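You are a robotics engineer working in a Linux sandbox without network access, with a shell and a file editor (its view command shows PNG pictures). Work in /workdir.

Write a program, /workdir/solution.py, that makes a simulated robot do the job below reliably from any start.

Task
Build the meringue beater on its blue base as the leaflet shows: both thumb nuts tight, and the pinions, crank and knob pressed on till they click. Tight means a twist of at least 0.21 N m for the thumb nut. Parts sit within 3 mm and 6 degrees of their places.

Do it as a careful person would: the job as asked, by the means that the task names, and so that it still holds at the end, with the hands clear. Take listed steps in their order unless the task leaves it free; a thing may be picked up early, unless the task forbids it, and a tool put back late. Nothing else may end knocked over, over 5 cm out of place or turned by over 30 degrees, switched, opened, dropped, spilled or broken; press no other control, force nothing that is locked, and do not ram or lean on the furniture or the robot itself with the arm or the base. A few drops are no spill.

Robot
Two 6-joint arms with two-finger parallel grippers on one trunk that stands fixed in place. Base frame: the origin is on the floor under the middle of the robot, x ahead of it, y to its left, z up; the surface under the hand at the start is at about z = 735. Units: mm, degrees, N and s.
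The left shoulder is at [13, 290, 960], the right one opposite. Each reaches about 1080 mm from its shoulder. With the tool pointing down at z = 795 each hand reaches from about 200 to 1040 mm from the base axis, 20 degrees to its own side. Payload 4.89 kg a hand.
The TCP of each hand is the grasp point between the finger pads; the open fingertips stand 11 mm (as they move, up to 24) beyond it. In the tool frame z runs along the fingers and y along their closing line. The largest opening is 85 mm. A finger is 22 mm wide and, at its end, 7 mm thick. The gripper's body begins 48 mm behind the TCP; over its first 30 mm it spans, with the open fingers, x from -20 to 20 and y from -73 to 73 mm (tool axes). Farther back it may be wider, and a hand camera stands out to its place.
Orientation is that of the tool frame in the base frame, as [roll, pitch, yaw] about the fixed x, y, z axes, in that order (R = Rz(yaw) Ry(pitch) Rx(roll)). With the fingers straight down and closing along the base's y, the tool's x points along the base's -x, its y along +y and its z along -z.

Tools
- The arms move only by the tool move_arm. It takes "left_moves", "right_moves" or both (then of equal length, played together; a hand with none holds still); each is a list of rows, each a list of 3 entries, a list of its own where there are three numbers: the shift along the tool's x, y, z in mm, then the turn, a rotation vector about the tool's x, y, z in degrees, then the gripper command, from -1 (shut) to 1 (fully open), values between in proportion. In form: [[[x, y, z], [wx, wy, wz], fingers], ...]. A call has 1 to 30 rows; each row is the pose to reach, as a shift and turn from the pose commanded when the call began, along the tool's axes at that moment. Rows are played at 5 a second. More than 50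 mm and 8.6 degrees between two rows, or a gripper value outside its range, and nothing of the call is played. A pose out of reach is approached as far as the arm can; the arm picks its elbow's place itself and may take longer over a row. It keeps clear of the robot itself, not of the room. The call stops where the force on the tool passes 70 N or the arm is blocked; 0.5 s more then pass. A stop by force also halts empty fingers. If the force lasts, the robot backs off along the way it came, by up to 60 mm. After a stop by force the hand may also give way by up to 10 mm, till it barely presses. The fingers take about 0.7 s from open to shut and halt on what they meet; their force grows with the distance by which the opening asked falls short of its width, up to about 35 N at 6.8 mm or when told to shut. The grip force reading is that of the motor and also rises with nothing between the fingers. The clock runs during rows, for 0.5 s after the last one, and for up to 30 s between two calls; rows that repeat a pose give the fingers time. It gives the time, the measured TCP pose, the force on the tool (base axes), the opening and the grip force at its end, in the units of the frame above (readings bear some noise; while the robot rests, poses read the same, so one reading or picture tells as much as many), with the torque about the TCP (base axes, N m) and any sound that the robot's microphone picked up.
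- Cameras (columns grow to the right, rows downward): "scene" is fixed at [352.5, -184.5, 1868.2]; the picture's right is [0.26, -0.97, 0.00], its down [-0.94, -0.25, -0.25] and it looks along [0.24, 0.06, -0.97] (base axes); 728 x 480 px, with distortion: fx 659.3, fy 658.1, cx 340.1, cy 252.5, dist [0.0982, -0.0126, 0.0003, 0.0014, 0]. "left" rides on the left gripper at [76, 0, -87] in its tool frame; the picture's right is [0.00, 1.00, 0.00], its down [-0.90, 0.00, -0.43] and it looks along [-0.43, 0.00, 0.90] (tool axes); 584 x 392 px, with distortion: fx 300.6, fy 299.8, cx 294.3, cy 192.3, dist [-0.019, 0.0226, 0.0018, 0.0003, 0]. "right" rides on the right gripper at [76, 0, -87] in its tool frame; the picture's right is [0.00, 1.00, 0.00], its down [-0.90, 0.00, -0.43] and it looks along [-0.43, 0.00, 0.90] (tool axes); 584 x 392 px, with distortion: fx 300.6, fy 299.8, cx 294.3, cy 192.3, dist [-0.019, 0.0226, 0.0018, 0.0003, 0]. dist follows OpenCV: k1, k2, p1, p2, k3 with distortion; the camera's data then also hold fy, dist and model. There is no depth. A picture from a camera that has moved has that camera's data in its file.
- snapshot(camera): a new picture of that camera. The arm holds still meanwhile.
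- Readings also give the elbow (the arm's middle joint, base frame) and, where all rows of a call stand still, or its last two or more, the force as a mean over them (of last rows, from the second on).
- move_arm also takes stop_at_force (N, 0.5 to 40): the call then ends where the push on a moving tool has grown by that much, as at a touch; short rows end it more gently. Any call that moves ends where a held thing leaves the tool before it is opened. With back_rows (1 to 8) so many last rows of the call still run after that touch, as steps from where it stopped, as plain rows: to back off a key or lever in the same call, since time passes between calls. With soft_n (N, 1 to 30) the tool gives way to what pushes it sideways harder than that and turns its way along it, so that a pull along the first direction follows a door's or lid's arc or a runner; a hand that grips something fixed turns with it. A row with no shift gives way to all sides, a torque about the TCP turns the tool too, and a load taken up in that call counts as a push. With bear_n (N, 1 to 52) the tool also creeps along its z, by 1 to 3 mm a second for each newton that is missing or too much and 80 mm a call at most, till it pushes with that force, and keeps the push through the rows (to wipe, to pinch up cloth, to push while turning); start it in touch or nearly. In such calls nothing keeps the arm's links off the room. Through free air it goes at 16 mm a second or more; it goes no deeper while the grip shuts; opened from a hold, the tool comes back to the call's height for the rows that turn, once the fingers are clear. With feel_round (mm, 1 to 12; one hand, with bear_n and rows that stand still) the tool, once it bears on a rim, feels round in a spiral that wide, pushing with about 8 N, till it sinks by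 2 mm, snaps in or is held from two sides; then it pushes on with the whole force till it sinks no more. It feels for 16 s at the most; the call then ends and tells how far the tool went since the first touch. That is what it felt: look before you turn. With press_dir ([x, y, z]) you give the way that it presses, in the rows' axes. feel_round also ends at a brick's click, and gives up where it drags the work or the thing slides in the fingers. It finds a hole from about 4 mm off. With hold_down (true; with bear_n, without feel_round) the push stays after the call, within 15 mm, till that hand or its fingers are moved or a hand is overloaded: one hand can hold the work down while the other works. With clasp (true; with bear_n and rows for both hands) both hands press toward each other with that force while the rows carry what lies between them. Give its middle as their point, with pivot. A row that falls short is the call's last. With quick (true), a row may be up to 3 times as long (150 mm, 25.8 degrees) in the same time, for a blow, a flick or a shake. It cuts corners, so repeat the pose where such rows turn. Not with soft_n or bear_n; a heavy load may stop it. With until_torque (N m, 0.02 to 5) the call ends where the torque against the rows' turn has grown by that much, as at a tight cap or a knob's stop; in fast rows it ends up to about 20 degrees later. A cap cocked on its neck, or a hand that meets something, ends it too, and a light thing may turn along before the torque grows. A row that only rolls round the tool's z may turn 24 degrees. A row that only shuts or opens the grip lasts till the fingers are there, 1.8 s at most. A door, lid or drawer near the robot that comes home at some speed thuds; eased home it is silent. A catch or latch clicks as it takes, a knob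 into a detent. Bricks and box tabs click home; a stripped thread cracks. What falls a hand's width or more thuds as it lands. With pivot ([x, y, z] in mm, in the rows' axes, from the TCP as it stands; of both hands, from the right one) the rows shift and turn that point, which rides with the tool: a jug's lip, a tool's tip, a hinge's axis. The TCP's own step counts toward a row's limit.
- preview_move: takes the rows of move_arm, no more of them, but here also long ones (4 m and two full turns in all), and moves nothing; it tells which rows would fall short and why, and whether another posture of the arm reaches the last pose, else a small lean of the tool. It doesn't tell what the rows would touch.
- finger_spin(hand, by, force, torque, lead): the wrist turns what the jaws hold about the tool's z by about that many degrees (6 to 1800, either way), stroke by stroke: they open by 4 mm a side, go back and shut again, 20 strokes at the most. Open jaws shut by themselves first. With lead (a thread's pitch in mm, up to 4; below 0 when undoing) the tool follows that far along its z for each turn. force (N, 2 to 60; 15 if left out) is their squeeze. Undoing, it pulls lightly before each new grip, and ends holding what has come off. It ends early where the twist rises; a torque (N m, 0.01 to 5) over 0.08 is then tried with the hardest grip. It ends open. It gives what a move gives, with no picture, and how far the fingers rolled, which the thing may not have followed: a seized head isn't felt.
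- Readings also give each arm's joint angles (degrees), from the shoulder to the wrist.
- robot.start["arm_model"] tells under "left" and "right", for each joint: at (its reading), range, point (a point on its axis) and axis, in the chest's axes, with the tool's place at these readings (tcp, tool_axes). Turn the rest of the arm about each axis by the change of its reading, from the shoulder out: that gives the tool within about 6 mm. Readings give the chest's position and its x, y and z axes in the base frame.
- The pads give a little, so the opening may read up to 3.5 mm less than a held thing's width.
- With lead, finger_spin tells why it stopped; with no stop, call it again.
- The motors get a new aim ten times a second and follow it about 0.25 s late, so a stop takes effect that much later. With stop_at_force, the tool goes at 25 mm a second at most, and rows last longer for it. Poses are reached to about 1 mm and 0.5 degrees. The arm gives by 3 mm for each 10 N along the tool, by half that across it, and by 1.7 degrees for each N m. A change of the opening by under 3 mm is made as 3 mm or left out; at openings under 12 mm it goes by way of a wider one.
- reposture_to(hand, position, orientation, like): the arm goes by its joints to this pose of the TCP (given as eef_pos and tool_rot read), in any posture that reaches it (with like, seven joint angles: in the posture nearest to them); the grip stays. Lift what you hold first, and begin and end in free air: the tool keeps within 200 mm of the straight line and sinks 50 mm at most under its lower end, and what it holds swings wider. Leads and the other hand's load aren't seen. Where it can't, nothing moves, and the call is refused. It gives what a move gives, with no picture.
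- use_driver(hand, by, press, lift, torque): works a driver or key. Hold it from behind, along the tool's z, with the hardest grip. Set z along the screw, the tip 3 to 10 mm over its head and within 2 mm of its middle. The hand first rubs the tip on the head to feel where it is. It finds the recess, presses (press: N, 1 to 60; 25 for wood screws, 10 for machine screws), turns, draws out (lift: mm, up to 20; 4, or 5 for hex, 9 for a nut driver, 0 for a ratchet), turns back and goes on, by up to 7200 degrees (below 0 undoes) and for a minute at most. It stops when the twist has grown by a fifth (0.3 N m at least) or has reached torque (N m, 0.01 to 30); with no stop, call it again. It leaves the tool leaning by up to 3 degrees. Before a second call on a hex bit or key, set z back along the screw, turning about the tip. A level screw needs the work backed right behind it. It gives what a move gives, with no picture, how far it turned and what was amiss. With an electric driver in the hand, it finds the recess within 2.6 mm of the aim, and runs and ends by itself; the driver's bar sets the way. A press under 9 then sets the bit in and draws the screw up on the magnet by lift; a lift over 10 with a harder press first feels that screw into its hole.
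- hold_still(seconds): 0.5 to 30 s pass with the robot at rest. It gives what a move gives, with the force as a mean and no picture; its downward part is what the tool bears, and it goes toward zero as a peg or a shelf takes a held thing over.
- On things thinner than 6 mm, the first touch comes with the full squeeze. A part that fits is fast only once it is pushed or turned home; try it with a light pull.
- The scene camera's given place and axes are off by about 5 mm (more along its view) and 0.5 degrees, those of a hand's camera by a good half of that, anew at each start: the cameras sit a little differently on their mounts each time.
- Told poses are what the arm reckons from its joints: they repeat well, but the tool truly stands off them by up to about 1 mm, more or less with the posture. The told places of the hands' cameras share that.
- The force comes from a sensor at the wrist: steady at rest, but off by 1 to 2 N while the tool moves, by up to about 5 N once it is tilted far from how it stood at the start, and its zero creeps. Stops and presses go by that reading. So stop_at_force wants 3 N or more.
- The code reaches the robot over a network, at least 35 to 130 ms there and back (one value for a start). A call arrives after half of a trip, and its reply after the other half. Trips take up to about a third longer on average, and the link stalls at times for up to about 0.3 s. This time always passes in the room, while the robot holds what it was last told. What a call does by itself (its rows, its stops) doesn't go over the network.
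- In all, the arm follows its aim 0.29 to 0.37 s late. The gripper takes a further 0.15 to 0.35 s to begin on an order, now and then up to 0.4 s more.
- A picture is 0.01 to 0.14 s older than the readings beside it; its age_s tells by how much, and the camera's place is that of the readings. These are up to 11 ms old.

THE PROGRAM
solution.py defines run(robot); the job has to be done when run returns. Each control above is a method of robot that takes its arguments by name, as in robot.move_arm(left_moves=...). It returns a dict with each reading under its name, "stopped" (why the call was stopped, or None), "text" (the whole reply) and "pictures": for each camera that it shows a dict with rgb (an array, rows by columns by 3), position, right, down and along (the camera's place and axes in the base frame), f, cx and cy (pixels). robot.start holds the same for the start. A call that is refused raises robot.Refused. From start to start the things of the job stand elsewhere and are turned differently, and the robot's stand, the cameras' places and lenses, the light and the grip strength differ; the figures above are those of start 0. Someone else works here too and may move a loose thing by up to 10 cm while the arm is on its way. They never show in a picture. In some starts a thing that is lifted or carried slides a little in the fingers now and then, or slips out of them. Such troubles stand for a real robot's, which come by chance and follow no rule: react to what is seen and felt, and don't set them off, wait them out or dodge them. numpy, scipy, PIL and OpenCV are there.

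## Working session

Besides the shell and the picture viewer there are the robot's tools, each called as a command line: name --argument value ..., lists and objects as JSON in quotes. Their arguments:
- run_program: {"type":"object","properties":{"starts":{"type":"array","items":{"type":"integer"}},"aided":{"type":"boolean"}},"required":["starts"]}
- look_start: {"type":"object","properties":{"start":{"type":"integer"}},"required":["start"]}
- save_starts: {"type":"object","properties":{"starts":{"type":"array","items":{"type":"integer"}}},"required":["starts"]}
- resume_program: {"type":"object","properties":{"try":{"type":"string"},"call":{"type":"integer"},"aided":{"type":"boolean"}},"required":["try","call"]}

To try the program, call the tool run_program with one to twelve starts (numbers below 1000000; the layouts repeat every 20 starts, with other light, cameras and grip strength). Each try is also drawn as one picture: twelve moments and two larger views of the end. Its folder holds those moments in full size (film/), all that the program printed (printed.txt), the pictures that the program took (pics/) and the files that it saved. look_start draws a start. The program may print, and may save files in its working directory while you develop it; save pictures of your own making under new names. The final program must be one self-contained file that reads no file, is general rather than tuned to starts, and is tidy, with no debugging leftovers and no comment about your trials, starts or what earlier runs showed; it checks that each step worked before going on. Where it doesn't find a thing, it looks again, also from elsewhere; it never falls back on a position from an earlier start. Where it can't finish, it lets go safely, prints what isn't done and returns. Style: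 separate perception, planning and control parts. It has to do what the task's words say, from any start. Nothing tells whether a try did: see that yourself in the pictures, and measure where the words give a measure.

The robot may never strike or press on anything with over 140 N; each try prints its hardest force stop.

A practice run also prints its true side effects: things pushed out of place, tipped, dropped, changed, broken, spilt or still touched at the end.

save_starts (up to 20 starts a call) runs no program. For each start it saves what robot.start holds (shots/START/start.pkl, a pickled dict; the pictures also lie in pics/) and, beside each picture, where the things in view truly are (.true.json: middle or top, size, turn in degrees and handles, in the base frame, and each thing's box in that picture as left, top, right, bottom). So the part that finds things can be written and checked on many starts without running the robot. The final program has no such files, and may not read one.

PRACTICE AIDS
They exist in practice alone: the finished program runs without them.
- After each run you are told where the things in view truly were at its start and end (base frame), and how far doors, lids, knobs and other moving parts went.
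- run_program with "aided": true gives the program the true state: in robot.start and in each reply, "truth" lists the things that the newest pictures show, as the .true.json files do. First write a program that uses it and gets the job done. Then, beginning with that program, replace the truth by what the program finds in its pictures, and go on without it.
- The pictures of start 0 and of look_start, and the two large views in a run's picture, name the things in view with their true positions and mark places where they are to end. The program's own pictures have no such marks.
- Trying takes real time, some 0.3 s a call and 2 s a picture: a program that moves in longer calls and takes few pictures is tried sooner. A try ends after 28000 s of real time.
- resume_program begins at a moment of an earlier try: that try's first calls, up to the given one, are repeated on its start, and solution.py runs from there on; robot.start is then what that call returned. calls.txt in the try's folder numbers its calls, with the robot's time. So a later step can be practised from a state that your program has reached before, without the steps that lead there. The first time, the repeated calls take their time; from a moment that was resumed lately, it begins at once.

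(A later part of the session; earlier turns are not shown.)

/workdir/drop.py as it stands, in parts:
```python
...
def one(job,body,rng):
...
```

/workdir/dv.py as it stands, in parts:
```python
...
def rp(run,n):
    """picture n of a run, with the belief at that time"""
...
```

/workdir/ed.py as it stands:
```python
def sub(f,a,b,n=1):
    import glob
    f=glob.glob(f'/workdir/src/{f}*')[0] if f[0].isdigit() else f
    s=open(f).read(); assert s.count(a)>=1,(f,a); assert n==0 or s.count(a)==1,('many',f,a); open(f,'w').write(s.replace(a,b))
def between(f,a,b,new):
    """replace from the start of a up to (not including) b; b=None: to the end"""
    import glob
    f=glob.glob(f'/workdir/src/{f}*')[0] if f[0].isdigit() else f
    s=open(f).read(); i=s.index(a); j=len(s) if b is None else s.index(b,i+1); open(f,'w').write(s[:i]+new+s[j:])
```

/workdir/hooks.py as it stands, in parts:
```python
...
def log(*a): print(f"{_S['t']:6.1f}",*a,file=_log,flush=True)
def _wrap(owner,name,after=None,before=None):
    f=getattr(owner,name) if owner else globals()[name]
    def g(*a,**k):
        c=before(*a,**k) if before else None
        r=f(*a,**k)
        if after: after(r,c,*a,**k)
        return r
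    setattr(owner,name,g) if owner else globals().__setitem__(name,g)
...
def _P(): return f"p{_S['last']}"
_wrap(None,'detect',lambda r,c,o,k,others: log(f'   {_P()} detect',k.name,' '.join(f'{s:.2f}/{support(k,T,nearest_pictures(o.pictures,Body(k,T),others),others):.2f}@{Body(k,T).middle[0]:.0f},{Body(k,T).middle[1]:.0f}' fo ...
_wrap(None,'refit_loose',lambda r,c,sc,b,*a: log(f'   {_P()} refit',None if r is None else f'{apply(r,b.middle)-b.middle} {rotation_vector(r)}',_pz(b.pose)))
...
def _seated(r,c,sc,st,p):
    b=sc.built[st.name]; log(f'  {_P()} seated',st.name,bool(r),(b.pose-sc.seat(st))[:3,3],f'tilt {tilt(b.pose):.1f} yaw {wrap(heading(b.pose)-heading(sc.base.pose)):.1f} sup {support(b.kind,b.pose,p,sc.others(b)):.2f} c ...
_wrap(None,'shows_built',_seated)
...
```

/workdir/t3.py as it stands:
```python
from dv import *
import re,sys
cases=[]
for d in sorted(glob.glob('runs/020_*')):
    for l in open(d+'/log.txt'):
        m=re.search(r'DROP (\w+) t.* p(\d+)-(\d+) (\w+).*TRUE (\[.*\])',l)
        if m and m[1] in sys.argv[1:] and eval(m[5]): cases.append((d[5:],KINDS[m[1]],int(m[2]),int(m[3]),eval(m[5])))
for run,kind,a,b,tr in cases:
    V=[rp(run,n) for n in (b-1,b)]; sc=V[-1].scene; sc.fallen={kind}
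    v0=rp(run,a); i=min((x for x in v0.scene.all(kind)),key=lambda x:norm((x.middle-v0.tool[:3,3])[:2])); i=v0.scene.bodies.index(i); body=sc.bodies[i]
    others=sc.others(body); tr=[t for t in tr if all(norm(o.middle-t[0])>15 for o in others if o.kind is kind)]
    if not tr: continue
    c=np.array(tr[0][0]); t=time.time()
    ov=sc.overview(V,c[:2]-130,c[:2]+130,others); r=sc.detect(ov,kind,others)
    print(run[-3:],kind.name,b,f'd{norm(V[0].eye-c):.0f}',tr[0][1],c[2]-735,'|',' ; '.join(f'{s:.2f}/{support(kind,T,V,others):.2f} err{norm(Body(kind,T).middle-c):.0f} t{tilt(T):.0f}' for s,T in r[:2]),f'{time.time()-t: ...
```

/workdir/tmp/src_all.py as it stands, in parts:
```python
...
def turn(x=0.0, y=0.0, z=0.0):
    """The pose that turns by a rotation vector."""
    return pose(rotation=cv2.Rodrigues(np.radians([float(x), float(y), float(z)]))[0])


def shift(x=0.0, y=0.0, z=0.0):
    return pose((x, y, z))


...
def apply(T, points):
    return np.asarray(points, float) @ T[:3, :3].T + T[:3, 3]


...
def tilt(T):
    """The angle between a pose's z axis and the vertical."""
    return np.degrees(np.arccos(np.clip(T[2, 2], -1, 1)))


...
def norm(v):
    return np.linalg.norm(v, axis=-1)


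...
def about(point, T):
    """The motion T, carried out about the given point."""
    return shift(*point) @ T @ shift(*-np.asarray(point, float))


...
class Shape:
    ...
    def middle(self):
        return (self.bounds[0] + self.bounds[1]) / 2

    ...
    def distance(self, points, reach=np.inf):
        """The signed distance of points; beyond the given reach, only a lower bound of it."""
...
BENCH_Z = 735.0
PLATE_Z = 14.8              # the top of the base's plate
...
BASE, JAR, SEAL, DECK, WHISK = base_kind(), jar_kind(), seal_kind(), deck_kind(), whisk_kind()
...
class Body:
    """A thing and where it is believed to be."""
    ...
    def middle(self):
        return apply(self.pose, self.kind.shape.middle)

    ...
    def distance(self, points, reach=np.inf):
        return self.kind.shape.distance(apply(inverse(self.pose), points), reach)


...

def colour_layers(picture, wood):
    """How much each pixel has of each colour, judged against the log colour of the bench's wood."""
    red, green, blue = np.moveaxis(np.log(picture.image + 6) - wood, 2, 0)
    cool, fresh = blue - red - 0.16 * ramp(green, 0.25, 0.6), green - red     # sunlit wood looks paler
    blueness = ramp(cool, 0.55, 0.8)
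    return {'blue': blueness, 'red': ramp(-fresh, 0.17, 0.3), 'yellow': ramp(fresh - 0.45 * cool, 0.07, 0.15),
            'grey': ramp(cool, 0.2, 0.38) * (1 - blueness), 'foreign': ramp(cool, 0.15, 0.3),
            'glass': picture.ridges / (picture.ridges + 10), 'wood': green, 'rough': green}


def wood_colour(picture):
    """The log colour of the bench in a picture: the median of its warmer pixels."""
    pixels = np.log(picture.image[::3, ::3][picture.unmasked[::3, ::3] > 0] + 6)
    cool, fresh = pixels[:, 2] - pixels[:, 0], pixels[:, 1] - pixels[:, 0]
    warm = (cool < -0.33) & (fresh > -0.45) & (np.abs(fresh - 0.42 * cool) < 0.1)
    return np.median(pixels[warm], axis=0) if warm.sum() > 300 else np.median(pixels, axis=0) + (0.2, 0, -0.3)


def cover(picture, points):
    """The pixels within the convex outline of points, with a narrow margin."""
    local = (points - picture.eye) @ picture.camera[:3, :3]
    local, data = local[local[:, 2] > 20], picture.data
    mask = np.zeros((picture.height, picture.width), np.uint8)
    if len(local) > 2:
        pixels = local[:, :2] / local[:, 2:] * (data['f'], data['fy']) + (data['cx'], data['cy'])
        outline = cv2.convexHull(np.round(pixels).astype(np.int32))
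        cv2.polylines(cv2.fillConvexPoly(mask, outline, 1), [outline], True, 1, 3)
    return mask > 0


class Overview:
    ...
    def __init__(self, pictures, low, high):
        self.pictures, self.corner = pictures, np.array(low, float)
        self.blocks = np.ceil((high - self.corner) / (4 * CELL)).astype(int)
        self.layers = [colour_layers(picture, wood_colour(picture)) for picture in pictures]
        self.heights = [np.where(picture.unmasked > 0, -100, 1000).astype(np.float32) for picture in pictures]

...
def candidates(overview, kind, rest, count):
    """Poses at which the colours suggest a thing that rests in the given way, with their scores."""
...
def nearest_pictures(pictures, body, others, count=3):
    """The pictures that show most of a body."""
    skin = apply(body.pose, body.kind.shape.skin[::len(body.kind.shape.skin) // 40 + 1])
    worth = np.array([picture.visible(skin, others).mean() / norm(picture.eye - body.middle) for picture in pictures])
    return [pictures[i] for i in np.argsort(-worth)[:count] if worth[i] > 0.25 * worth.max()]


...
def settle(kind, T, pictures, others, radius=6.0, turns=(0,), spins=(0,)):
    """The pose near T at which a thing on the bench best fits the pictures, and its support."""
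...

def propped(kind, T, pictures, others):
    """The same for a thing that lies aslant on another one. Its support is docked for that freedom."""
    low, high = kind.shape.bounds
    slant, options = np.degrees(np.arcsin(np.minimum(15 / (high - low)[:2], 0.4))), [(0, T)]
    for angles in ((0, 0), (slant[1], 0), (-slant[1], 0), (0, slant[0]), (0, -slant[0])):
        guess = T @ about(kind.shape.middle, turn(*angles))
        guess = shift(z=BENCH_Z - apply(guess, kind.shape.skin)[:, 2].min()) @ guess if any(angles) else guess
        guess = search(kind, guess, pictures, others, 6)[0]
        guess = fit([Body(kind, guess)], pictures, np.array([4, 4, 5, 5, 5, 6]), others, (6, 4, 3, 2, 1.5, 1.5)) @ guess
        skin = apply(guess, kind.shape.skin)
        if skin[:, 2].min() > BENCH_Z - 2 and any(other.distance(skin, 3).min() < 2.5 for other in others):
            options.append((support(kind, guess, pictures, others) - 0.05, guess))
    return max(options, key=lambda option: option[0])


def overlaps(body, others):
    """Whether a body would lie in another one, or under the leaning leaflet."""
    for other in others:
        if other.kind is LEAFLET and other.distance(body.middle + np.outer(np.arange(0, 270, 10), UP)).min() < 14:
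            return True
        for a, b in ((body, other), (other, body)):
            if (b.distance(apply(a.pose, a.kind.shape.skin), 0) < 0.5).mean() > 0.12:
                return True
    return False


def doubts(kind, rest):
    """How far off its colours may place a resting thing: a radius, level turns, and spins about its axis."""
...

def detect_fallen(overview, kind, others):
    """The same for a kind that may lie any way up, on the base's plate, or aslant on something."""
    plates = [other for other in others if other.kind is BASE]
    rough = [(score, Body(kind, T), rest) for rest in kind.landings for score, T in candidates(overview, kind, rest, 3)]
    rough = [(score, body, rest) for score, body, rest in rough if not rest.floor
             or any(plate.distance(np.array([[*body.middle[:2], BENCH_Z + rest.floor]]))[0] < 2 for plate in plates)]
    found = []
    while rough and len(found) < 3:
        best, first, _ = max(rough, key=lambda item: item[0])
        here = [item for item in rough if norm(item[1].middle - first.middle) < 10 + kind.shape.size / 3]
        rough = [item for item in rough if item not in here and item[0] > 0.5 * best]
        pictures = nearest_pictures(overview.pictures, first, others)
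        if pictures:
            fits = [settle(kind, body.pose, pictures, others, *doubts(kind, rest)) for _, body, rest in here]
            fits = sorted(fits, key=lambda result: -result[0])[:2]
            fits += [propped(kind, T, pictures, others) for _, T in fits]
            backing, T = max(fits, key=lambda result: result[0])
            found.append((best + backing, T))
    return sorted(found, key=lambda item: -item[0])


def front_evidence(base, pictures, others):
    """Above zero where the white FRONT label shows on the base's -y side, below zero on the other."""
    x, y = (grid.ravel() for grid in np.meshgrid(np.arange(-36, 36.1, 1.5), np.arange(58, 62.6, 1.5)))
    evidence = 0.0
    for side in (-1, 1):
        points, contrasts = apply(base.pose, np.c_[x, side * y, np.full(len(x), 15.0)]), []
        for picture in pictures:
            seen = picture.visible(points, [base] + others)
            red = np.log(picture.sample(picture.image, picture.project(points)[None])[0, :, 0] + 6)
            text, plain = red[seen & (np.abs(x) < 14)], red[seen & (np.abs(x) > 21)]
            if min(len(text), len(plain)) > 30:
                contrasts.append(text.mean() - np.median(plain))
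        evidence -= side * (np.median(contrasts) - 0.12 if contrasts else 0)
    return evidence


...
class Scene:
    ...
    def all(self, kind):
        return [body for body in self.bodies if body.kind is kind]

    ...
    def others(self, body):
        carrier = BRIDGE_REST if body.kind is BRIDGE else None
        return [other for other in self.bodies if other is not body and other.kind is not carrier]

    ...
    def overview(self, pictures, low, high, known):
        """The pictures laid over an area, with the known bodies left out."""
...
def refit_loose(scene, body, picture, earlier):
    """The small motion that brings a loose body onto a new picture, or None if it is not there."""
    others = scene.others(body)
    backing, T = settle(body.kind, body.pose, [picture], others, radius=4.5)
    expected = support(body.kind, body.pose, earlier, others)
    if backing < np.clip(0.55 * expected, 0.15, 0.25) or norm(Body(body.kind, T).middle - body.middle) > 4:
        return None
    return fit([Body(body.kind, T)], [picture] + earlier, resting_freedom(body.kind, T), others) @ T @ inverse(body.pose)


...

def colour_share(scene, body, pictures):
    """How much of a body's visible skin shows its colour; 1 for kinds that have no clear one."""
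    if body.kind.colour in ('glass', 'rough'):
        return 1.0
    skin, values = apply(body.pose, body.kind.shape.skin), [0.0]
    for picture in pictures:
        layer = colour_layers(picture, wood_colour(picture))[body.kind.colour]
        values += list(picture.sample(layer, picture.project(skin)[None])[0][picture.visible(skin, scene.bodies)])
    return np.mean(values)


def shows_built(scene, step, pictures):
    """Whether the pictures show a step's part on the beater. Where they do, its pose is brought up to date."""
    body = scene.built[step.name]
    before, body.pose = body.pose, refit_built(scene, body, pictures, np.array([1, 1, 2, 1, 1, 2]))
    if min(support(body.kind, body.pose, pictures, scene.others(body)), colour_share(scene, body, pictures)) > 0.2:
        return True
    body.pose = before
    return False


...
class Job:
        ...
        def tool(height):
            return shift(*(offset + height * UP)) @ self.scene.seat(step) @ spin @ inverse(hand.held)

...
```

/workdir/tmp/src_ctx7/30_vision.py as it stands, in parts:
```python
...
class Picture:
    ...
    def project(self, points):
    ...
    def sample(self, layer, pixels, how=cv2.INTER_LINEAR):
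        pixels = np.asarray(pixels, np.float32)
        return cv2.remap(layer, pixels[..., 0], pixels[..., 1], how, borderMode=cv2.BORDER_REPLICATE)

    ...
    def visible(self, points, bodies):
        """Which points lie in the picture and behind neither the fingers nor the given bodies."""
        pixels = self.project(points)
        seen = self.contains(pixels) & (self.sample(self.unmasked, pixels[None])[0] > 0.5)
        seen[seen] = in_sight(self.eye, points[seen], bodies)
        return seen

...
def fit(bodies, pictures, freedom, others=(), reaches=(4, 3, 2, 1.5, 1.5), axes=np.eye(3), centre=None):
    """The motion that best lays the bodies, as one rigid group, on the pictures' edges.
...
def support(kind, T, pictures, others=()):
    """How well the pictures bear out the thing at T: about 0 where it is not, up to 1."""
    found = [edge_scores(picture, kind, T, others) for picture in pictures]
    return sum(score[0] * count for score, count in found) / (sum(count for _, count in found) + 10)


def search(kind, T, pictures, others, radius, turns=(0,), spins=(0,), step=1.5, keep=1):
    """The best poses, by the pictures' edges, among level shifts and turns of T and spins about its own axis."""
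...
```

View /workdir/tmp/a.png

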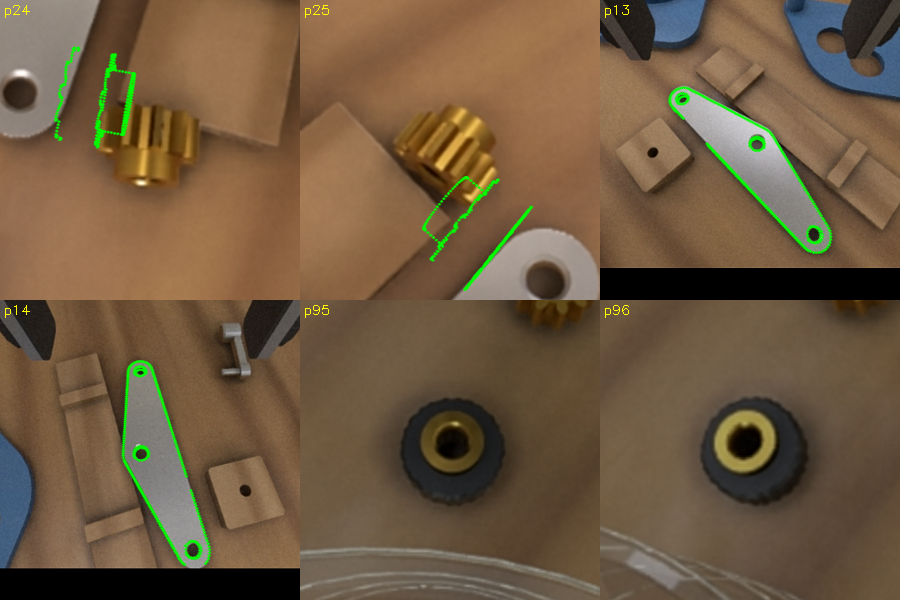

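```bash
cd /workdir && sed -n '/^class Shape/,$p' src/10_geometry.py
```

```text
class Shape:
    """A solid made of turned and of extruded pieces, with the edges that a camera sees of it."""

    def __init__(self, spacing=2.0):
        self.spacing = spacing
        self.pieces = []
        self.cones = []
        self.lumps = []
        self.points = np.zeros((0, 3))
        self.tangents = np.zeros((0, 3))
        self.skin = np.zeros((0, 3))

    def line(self, outline, z, spacing=None):
        """Adds a closed, level edge."""
        flat, along = resample(outline, spacing or self.spacing)
        self.points = np.vstack([self.points, np.c_[flat, np.full(len(flat), z)]])
        self.tangents = np.vstack([self.tangents, np.c_[along, np.zeros(len(flat))]])
        return self

    def upright(self, x, y, z0, z1):
        """Adds a vertical edge."""
        z = np.arange(z0 + self.spacing / 2, z1, self.spacing)
        self.points = np.vstack([self.points, np.c_[np.full(len(z), x), np.full(len(z), y), z]])
        self.tangents = np.vstack([self.tangents, np.tile(UP, (len(z), 1))])
        return self

    def turned(self, profile, rims=(), sides=True, x=0.0, y=0.0, solid=True):
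        """Adds a body of revolution. profile: (radius, z) corners, from the bottom round the
        outside to the top; rims: which of them show as circles; sides: whether its flanks show."""
        profile = np.array(profile, float)
        if solid:
            mirrored = profile.copy()
            mirrored[profile[:, 0] == 0, 0] = -5
            self.pieces.append((Field(mirrored), (x, y), None))
        for r, z in profile[list(rims)]:
            self.line(circle(x, y, r), z)
        rings = np.array([np.c_[circle(x, y, r, 16), np.full(16, z)] for r, z in profile])
        if profile[:, 0].min() > 20:
            self.lumps += [rings[:, [k - 1, k]].reshape(-1, 3) for k in range(16)]
        else:
            self.lumps += [np.vstack(pair) for pair in zip(rings[:-1], rings[1:])]
        for (r0, z0), (r1, z1) in zip(profile[:-1], profile[1:]):
            if sides and z1 - z0 >= 2.5:
                self.cones.append((x, y, r0, z0, r1, z1))
            for t in np.linspace(0, 1, int(np.hypot(r1 - r0, z1 - z0) / 6) + 2):
                r, z = r0 + t * (r1 - r0), z0 + t * (z1 - z0)
                ring = circle(x, y, r, int(r) + 4)
                self.skin = np.vstack([self.skin, np.c_[ring, np.full(len(ring), z)]])
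        return self

    def extruded(self, outline, z0, z1, holes=(), edges=True, corners=False):
        """Adds a plate with round holes (x, y, radius)."""
        self.pieces.append((Field(outline, [circle(*hole) for hole in holes]), None, (z0, z1)))
        for z in (z0, z1) if edges else ():
            for figure in [outline] + [circle(*hole) for hole in holes]:
                self.line(figure, z)
        for x, y in outline if corners else ():
            self.upright(x, y, z0, z1)
        rim = np.vstack([resample(outline, 6.0)[0], outline[:4]])
        self.lumps.append(np.vstack([np.c_[rim, np.full(len(rim), z)] for z in (z0, z1)]))
        for z in np.linspace(z0, z1, int((z1 - z0) / 6) + 2):
            self.skin = np.vstack([self.skin, np.c_[rim, np.full(len(rim), z)]])
        return self

    @cached_property
    def bounds(self):
        return self.skin.min(0), self.skin.max(0)

    @cached_property
    def corners(self):
        return np.array(list(product(*np.transpose(self.bounds))))

    @cached_property
    def middle(self):
        return (self.bounds[0] + self.bounds[1]) / 2

    @cached_property
    def size(self):
        return norm(self.bounds[1] - self.bounds[0])

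    def distance(self, points, reach=np.inf):
        """The signed distance of points; beyond the given reach, only a lower bound of it."""
        low, high = self.bounds
        result = norm(np.maximum(np.maximum(low - points, points - high), 0))
        near = result <= reach
        x, y, z = points[near].T
        best = np.full(len(x), np.inf)
        for field, axis, span in self.pieces:
            if axis is not None:
                d = field(np.hypot(x - axis[0], y - axis[1]), z)
            else:
                flat, high = field(x, y), np.maximum(span[0] - z, z - span[1])
                d = np.where((flat > 0) & (high > 0), np.hypot(flat, high), np.maximum(flat, high))
            best = np.minimum(best, d)
        result[near] = best
        return result

    def edges(self, eye):
        """Points and directions of all edges and silhouettes, for an eye in the shape's frame."""
        points, tangents = [self.points], [self.tangents]
        for x, y, r0, z0, r1, z1 in self.cones:
            dx, dy = eye[0] - x, eye[1] - y
            cosine = (r0 + (r1 - r0) / (z1 - z0) * (eye[2] - z0)) / max(np.hypot(dx, dy), 1e-6)
            if abs(cosine) >= 0.98:
                continue
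            count = max(int((z1 - z0) / self.spacing), 1)
            t = ((np.arange(count) + 0.5) / count)[:, None]
            for sign in (-1, 1):
                a = np.arctan2(dy, dx) + sign * np.arccos(cosine)
                low = np.array([x + r0 * np.cos(a), y + r0 * np.sin(a), z0])
                high = np.array([x + r1 * np.cos(a), y + r1 * np.sin(a), z1])
                points.append(low + t * (high - low))
                tangents.append(np.tile(unit(high - low), (count, 1)))
        return np.vstack(points), np.vstack(tangents)
```

```bash
cd /workdir && grep -n "class Picture" -A22 src/30_vision.py | head -40; cat > /tmp/e.py <<'EOF'
import sys; sys.path.insert(0,'/workdir')
from ed import *
between('37','def colour_share(','def shows_built(','')
sub('37','''    if min(support(body.kind, body.pose, pictures, scene.others(body)), colour_share(scene, body, pictures)) > 0.2:
''','''    others = scene.others(body)
    if min(support(body.kind, body.pose, pictures, others), colour_share(body.kind, body.pose, pictures, others)) > 0.2:
''')
sub('35','''def colour_layers(picture, wood):
    """How much each pixel has of each colour, judged against the log colour of the bench's wood."""
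    red, green, blue = np.moveaxis(np.log(picture.image + 6) - wood, 2, 0)''','''@lru_cache(maxsize=8)
def colour_layers(picture):
    """How much each pixel has of each colour, judged against the colour of the bench's wood."""
    red, green, blue = np.moveaxis(np.log(picture.image + 6) - wood_colour(picture), 2, 0)''')
sub('35','colour_layers(picture, wood_colour(picture))','colour_layers(picture)')
sub('35','''def cover(picture, points):''','''def colour_share(kind, T, pictures, others):
    """How much of the visible skin of a thing at T shows its colour; 1 for kinds that have no clear one."""
    if kind.colour in ('glass', 'rough'):
        return 1.0
    skin, values = apply(T, kind.shape.skin), [0.0]
    for picture in pictures:
        colours = picture.sample(colour_layers(picture)[kind.colour], picture.project(skin)[None])[0]
        values += list(colours[picture.visible(skin, [Body(kind, T), *others])])
    return np.mean(values)


def cover(picture, points):''')
between('35','def propped(','def overlaps(','''def propped(kind, T, pictures, others):
    """The same for a thing that lies aslant on another one. Its support is docked for that freedom,
    the more so the smaller it is, and where nothing is known to hold it up."""
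    low, high = kind.shape.bounds
    slant, options = np.degrees(np.arcsin(np.minimum(15 / (high - low)[:2], 0.4))), [(0, T)]
    for angles in ((0, 0), (slant[1], 0), (-slant[1], 0), (0, slant[0]), (0, -slant[0])):
        guess = T @ about(kind.shape.middle, turn(*angles))
        guess = shift(z=BENCH_Z - apply(guess, kind.shape.skin)[:, 2].min()) @ guess if any(angles) else guess
        guess = search(kind, guess, pictures, others, 6)[0]
        guess = fit([Body(kind, guess)], pictures, np.array([4, 4, 5, 5, 5, 6]), others, (6, 4, 3, 2, 1.5, 1.5)) @ guess
        skin = apply(guess, kind.shape.skin)
        held_up = any(other.distance(skin, 3).min() < 2.5 for other in others)
        if skin[:, 2].min() > BENCH_Z - 2:
            options.append((support(kind, guess, pictures, others) - (3 if held_up else 10) / kind.shape.size, guess))
    return max(options, key=lambda option: option[0])


''')
between('35','def detect_fallen(','def front_evidence(','''def detect_fallen(overview, kind, others):
    """The same for a kind that may lie any way up, on the base's plate, or aslant on something."""
    def on_plate(body):
        return any(other.distance(np.array([[*body.middle[:2], BENCH_Z + PLATE_Z]]))[0] < 2
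                   for other in others if other.kind is BASE)

    def merit(result):
        return result[0] + colour_share(kind, result[1], pictures, others) / 2

    rough = [(score, Body(kind, T), rest) for rest in kind.landings for score, T in candidates(overview, kind, rest, 4)]
    rough = [(score, body, rest) for score, body, rest in rough if not rest.floor or on_plate(body)]
    found = []
    while rough and len(found) < 4:
        score, first, _ = max(rough, key=lambda item: item[0])
        here = [item for item in rough if norm(item[1].middle - first.middle) < 10 + kind.shape.size / 3]
        rough = [item for item in rough if item not in here and item[0] > 0.25 * score]
        pictures = nearest_pictures(overview.pictures, first, others)
        if pictures:
            fits = [settle(kind, body.pose, pictures, others, *doubts(kind, rest)) for _, body, rest in here]
            fits = sorted(fits, key=merit)[-2:]
            backing, T = max(fits + [propped(kind, T, pictures, others) for _, T in fits], key=merit)
            found.append((min(score, colour_share(kind, T, pictures, others) + 0.2) + backing, T))
    return sorted(found, key=lambda item: -item[0])


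''')
sub('hooks.py','colour_share(sc,b,p)','colour_share(b.kind,b.pose,p,sc.others(b))')
sub('hooks.py',"_wrap(None,'detect',lambda r,c,o,k,others:","_wrap(Scene,'detect',lambda r,c,sc,o,k,others:")
sub('hooks.py',"{Body(k,T).middle[1]:.0f}' for","{Body(k,T).middle[1]:.0f}t{tilt(T):.0f}' for")
sub('t3.py','''    v0=rp(run,a); i=min((x for x in v0.scene.all(kind)),key=lambda x:norm((x.middle-v0.tool[:3,3])[:2])); i=v0.scene.bodies.index(i); body=sc.bodies[i]''','''    v0=rp(run,a); vb=rp(run,a-1); i=max((x for x in v0.scene.all(kind)),key=lambda x:min(norm(x.middle-y.middle) for y in vb.scene.all(kind))); i=v0.scene.bodies.index(i); body=sc.bodies[i]''')
EOF
python3 /tmp/e.py;  python3 t3.py pinion seal bridge deck > tmp/o1.txt 2>&1 & python3 t3.py nut crank knob gear whisk > tmp/o2.txt 2>&1; wait; cat tmp/o1.txt tmp/o2.txt | cut -c1-100
```

```text
24:class Picture:
25-    """A picture from a hand's camera, with the camera's true pose."""
26-
27-    def __init__(self, data, tool, mount, opening):
28-        self.data, self.tool, self.camera, self.opening = data, tool, tool @ mount, opening
29-        rgb = data['rgb'].astype(np.float32)
30-        self.height, self.width = rgb.shape[:2]
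31-        self.image = cv2.GaussianBlur(rgb, (0, 0), 0.7) * np.float32(110 / max(np.median(rgb[:220]), 20))
32-
33-    @property
34-    def eye(self):
35-        return self.camera[:3, 3]
36-
37-    def project(self, points):
38-        local = (points - self.eye) @ self.camera[:3, :3]
39-        depth = np.maximum(local[..., 2], 1.0)
40-        x, y = np.clip(local[..., 0] / depth, -2, 2), np.clip(local[..., 1] / depth, -2, 2)
41-        k1, k2, p1, p2, k3 = self.data['dist']
42-        r = x * x + y * y
43-        scale = 1 + r * (k1 + r * (k2 + r * k3))
44-        return np.stack([self.data['cx'] + self.data['f'] * (x * scale + 2 * p1 * x * y + p2 * (r + 2 * x * x)),
45-                         self.data['cy'] + self.data['fy'] * (y * scale + p1 * (r + 2 * y * y) + 2 * p2 * x * y)], -1)
46-
124 bridge 16 d232 15 9.0 | 1.81/0.92 err1 t17 2s
124 pinion 25 d141 90 11.0 | 1.16/0.34 err2 t90 5s
124 pinion 30 d149 0 8.0 | 1.34/0.44 err1 t0 4s
124 seal 72 d215 180 6.0 | 1.71/0.81 err1 t180 1s
124 pinion 81 d146 0 8.0 | 1.40/0.48 err1 t0 4s
126 bridge 14 d230 8 6.0 | 1.75/0.90 err3 t0 2s
126 pinion 19 d156 180 8.0 | 1.32/0.44 err0 t180 5s
126 pinion 26 d401 110 10.0 | 0.80/0.27 err6 t90 7s
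126 seal 74 d259 90 69.0 | 0.34/0.28 err77 t0 ; 0.16/0.13 err112 t2 2s
126 deck 83 d247 12 28.0 | 1.44/0.78 err1 t12 2s
129 bridge 12 d277 90 40.0 | 0.58/0.40 err32 t10 2s
129 seal 62 d211 9 14.0 | 1.59/0.87 err1 t9 1s
129 deck 67 d251 0 17.0 | 1.61/0.84 err1 t0 2s
129 seal 85 d202 6 12.0 | 1.65/0.87 err1 t6 1s
129 deck 90 d253 0 17.0 | 1.59/0.85 err1 t0 2s
132 bridge 10 d234 0 19.0 | 1.85/0.94 err1 t0 2s
132 pinion 22 d284 0 23.0 | 1.22/0.37 err1 t0 7s
132 seal 68 d205 0 6.0 | 1.87/0.90 err1 t0 1s
132 deck 75 d313 159 27.0 | 0.60/0.31 err17 t10 2s
132 bridge 82 d296 12 18.0 | 1.50/0.92 err0 t12 2s
132 pinion 87 d144 180 8.0 | 1.17/0.29 err1 t180 4s
132 seal 117 d209 0 6.0 | 1.87/0.89 err1 t0 1s
124 nut 37 d308 90 14.0 | 0.42/0.36 err24 t90 ; 0.21/0.25 err149 t20 2s
124 nut 44 d308 90 14.0 | 1.11/0.71 err1 t90 2s
124 crank 51 d1079 0 -722.0 | 0.97/0.51 err788 t64 ; 0.80/0.15 err781 t0 2s
124 knob 56 d149 0 18.0 | 1.33/0.70 err0 t0 ; 0.57/0.09 err108 t82 2s
124 gear 63 d311 128 19.0 | 0.70/0.18 err2 t129 14s
124 whisk 93 d215 0 70.0 | 1.53/0.81 err0 t0 ; 0.47/0.10 err151 t0 1s
126 nut 35 d159 0 8.0 | 1.35/0.78 err0 t0 ; 0.41/0.21 err171 t90 2s
126 nut 44 d147 0 8.0 | 1.37/0.73 err1 t0 2s
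126 crank 51 d305 0 13.0 | 1.35/0.58 err1 t0 ; 0.46/0.11 err27 t0 3s
126 knob 58 d350 80 11.0 | 1.11/0.59 err1 t81 ; 0.79/0.61 err98 t21 1s
126 gear 67 d178 32 25.0 | 1.08/0.31 err1 t32 12s
126 nut 95 d159 0 8.0 | 1.44/0.70 err1 t0 ; 0.65/0.33 err134 t90 2s
126 nut 102 d272 38 26.0 | 1.25/0.53 err3 t180 ; 0.41/0.20 err142 t90 3s
126 whisk 111 d220 87 18.0 | 1.01/0.60 err0 t87 ; 0.41/0.19 err129 t24 4s
126 whisk 120 d220 87 18.0 | 1.01/0.59 err1 t87 ; 0.43/0.16 err81 t95 4s
129 nut 27 d151 0 8.0 | 1.31/0.70 err1 t0 ; 0.92/0.30 err50 t90 3s
129 nut 80 d364 0 8.0 | 1.40/0.66 err1 t0 ; 0.88/0.44 err37 t126 1s
129 whisk 99 d211 0 70.0 | 1.63/0.80 err1 t0 ; 0.46/0.14 err130 t20 2s
132 nut 31 d150 180 8.0 | 1.04/0.70 err0 t180 ; 0.65/0.16 err117 t90 2s
132 nut 36 d154 0 8.0 | 1.36/0.71 err0 t0 ; 0.52/0.31 err71 t98 2s
132 crank 45 d167 0 13.0 | 1.40/0.61 err1 t0 ; 0.52/0.11 err148 t0 3s
132 knob 54 d152 80 11.0 | 1.19/0.56 err1 t81 ; 0.60/0.44 err71 t21 2s
132 gear 63 d181 128 19.0 | 1.03/0.31 err2 t129 12s
132 nut 96 d150 180 8.0 | 1.21/0.77 err1 t0 ; 1.00/0.51 err123 t169 3s
132 nut 105 d151 0 8.0 | 1.38/0.79 err0 t0 ; 0.48/0.11 err147 t90 2s
132 crank 112 d326 92 12.0 | 0.98/0.42 err112 t90 ; 0.78/0.42 err101 t27 6s
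132 whisk 126 d207 87 18.0 | 1.42/0.79 err98 t0 ; 1.03/0.61 err0 t87 3s
132 whisk 131 d207 0 70.0 | 1.58/0.80 err1 t0 ; 0.39/0.06 err88 t0 3s
```

```bash
cd /workdir && ls && wc -l src/*.py
```

```text
__pycache__
all2.sh
build.py
c1.py
crop.py
d1.py
d2.py
d3.py
devlib.py
dims.py
drop.py
dv.py
e1.py
e2.py
e3.py
e4.py
e5.py
e6.py
e7.py
ed.py
exp_lib.py
flt.sh
h1.py
h2.py
hooks.py
k1.py
k2.py
k3.py
k4.py
k5.py
lay.py
lg.sh
m1.py
m2.py
m3.py
m4.py
m5.py
m6.py
meas.py
ortho_dev.py
p0.py
p1.py
p2.py
p3.py
pics
runs
s1.py
s2.py
s3.py
s4.py
s5.py
s6.py
s7.py
s8.py
s9.py
shots
solution.py
src
start0
state
t1.py
t2.py
t3.py
t4.py
tmp
v.py
w.py
    13 src/00_head.py
   234 src/10_geometry.py
   304 src/20_parts.py
   233 src/30_vision.py
   294 src/35_survey.py
   210 src/37_scene.py
   210 src/40_planning.py
   225 src/45_moves.py
   133 src/50_control.py
   484 src/60_job.py
  2340 total
```

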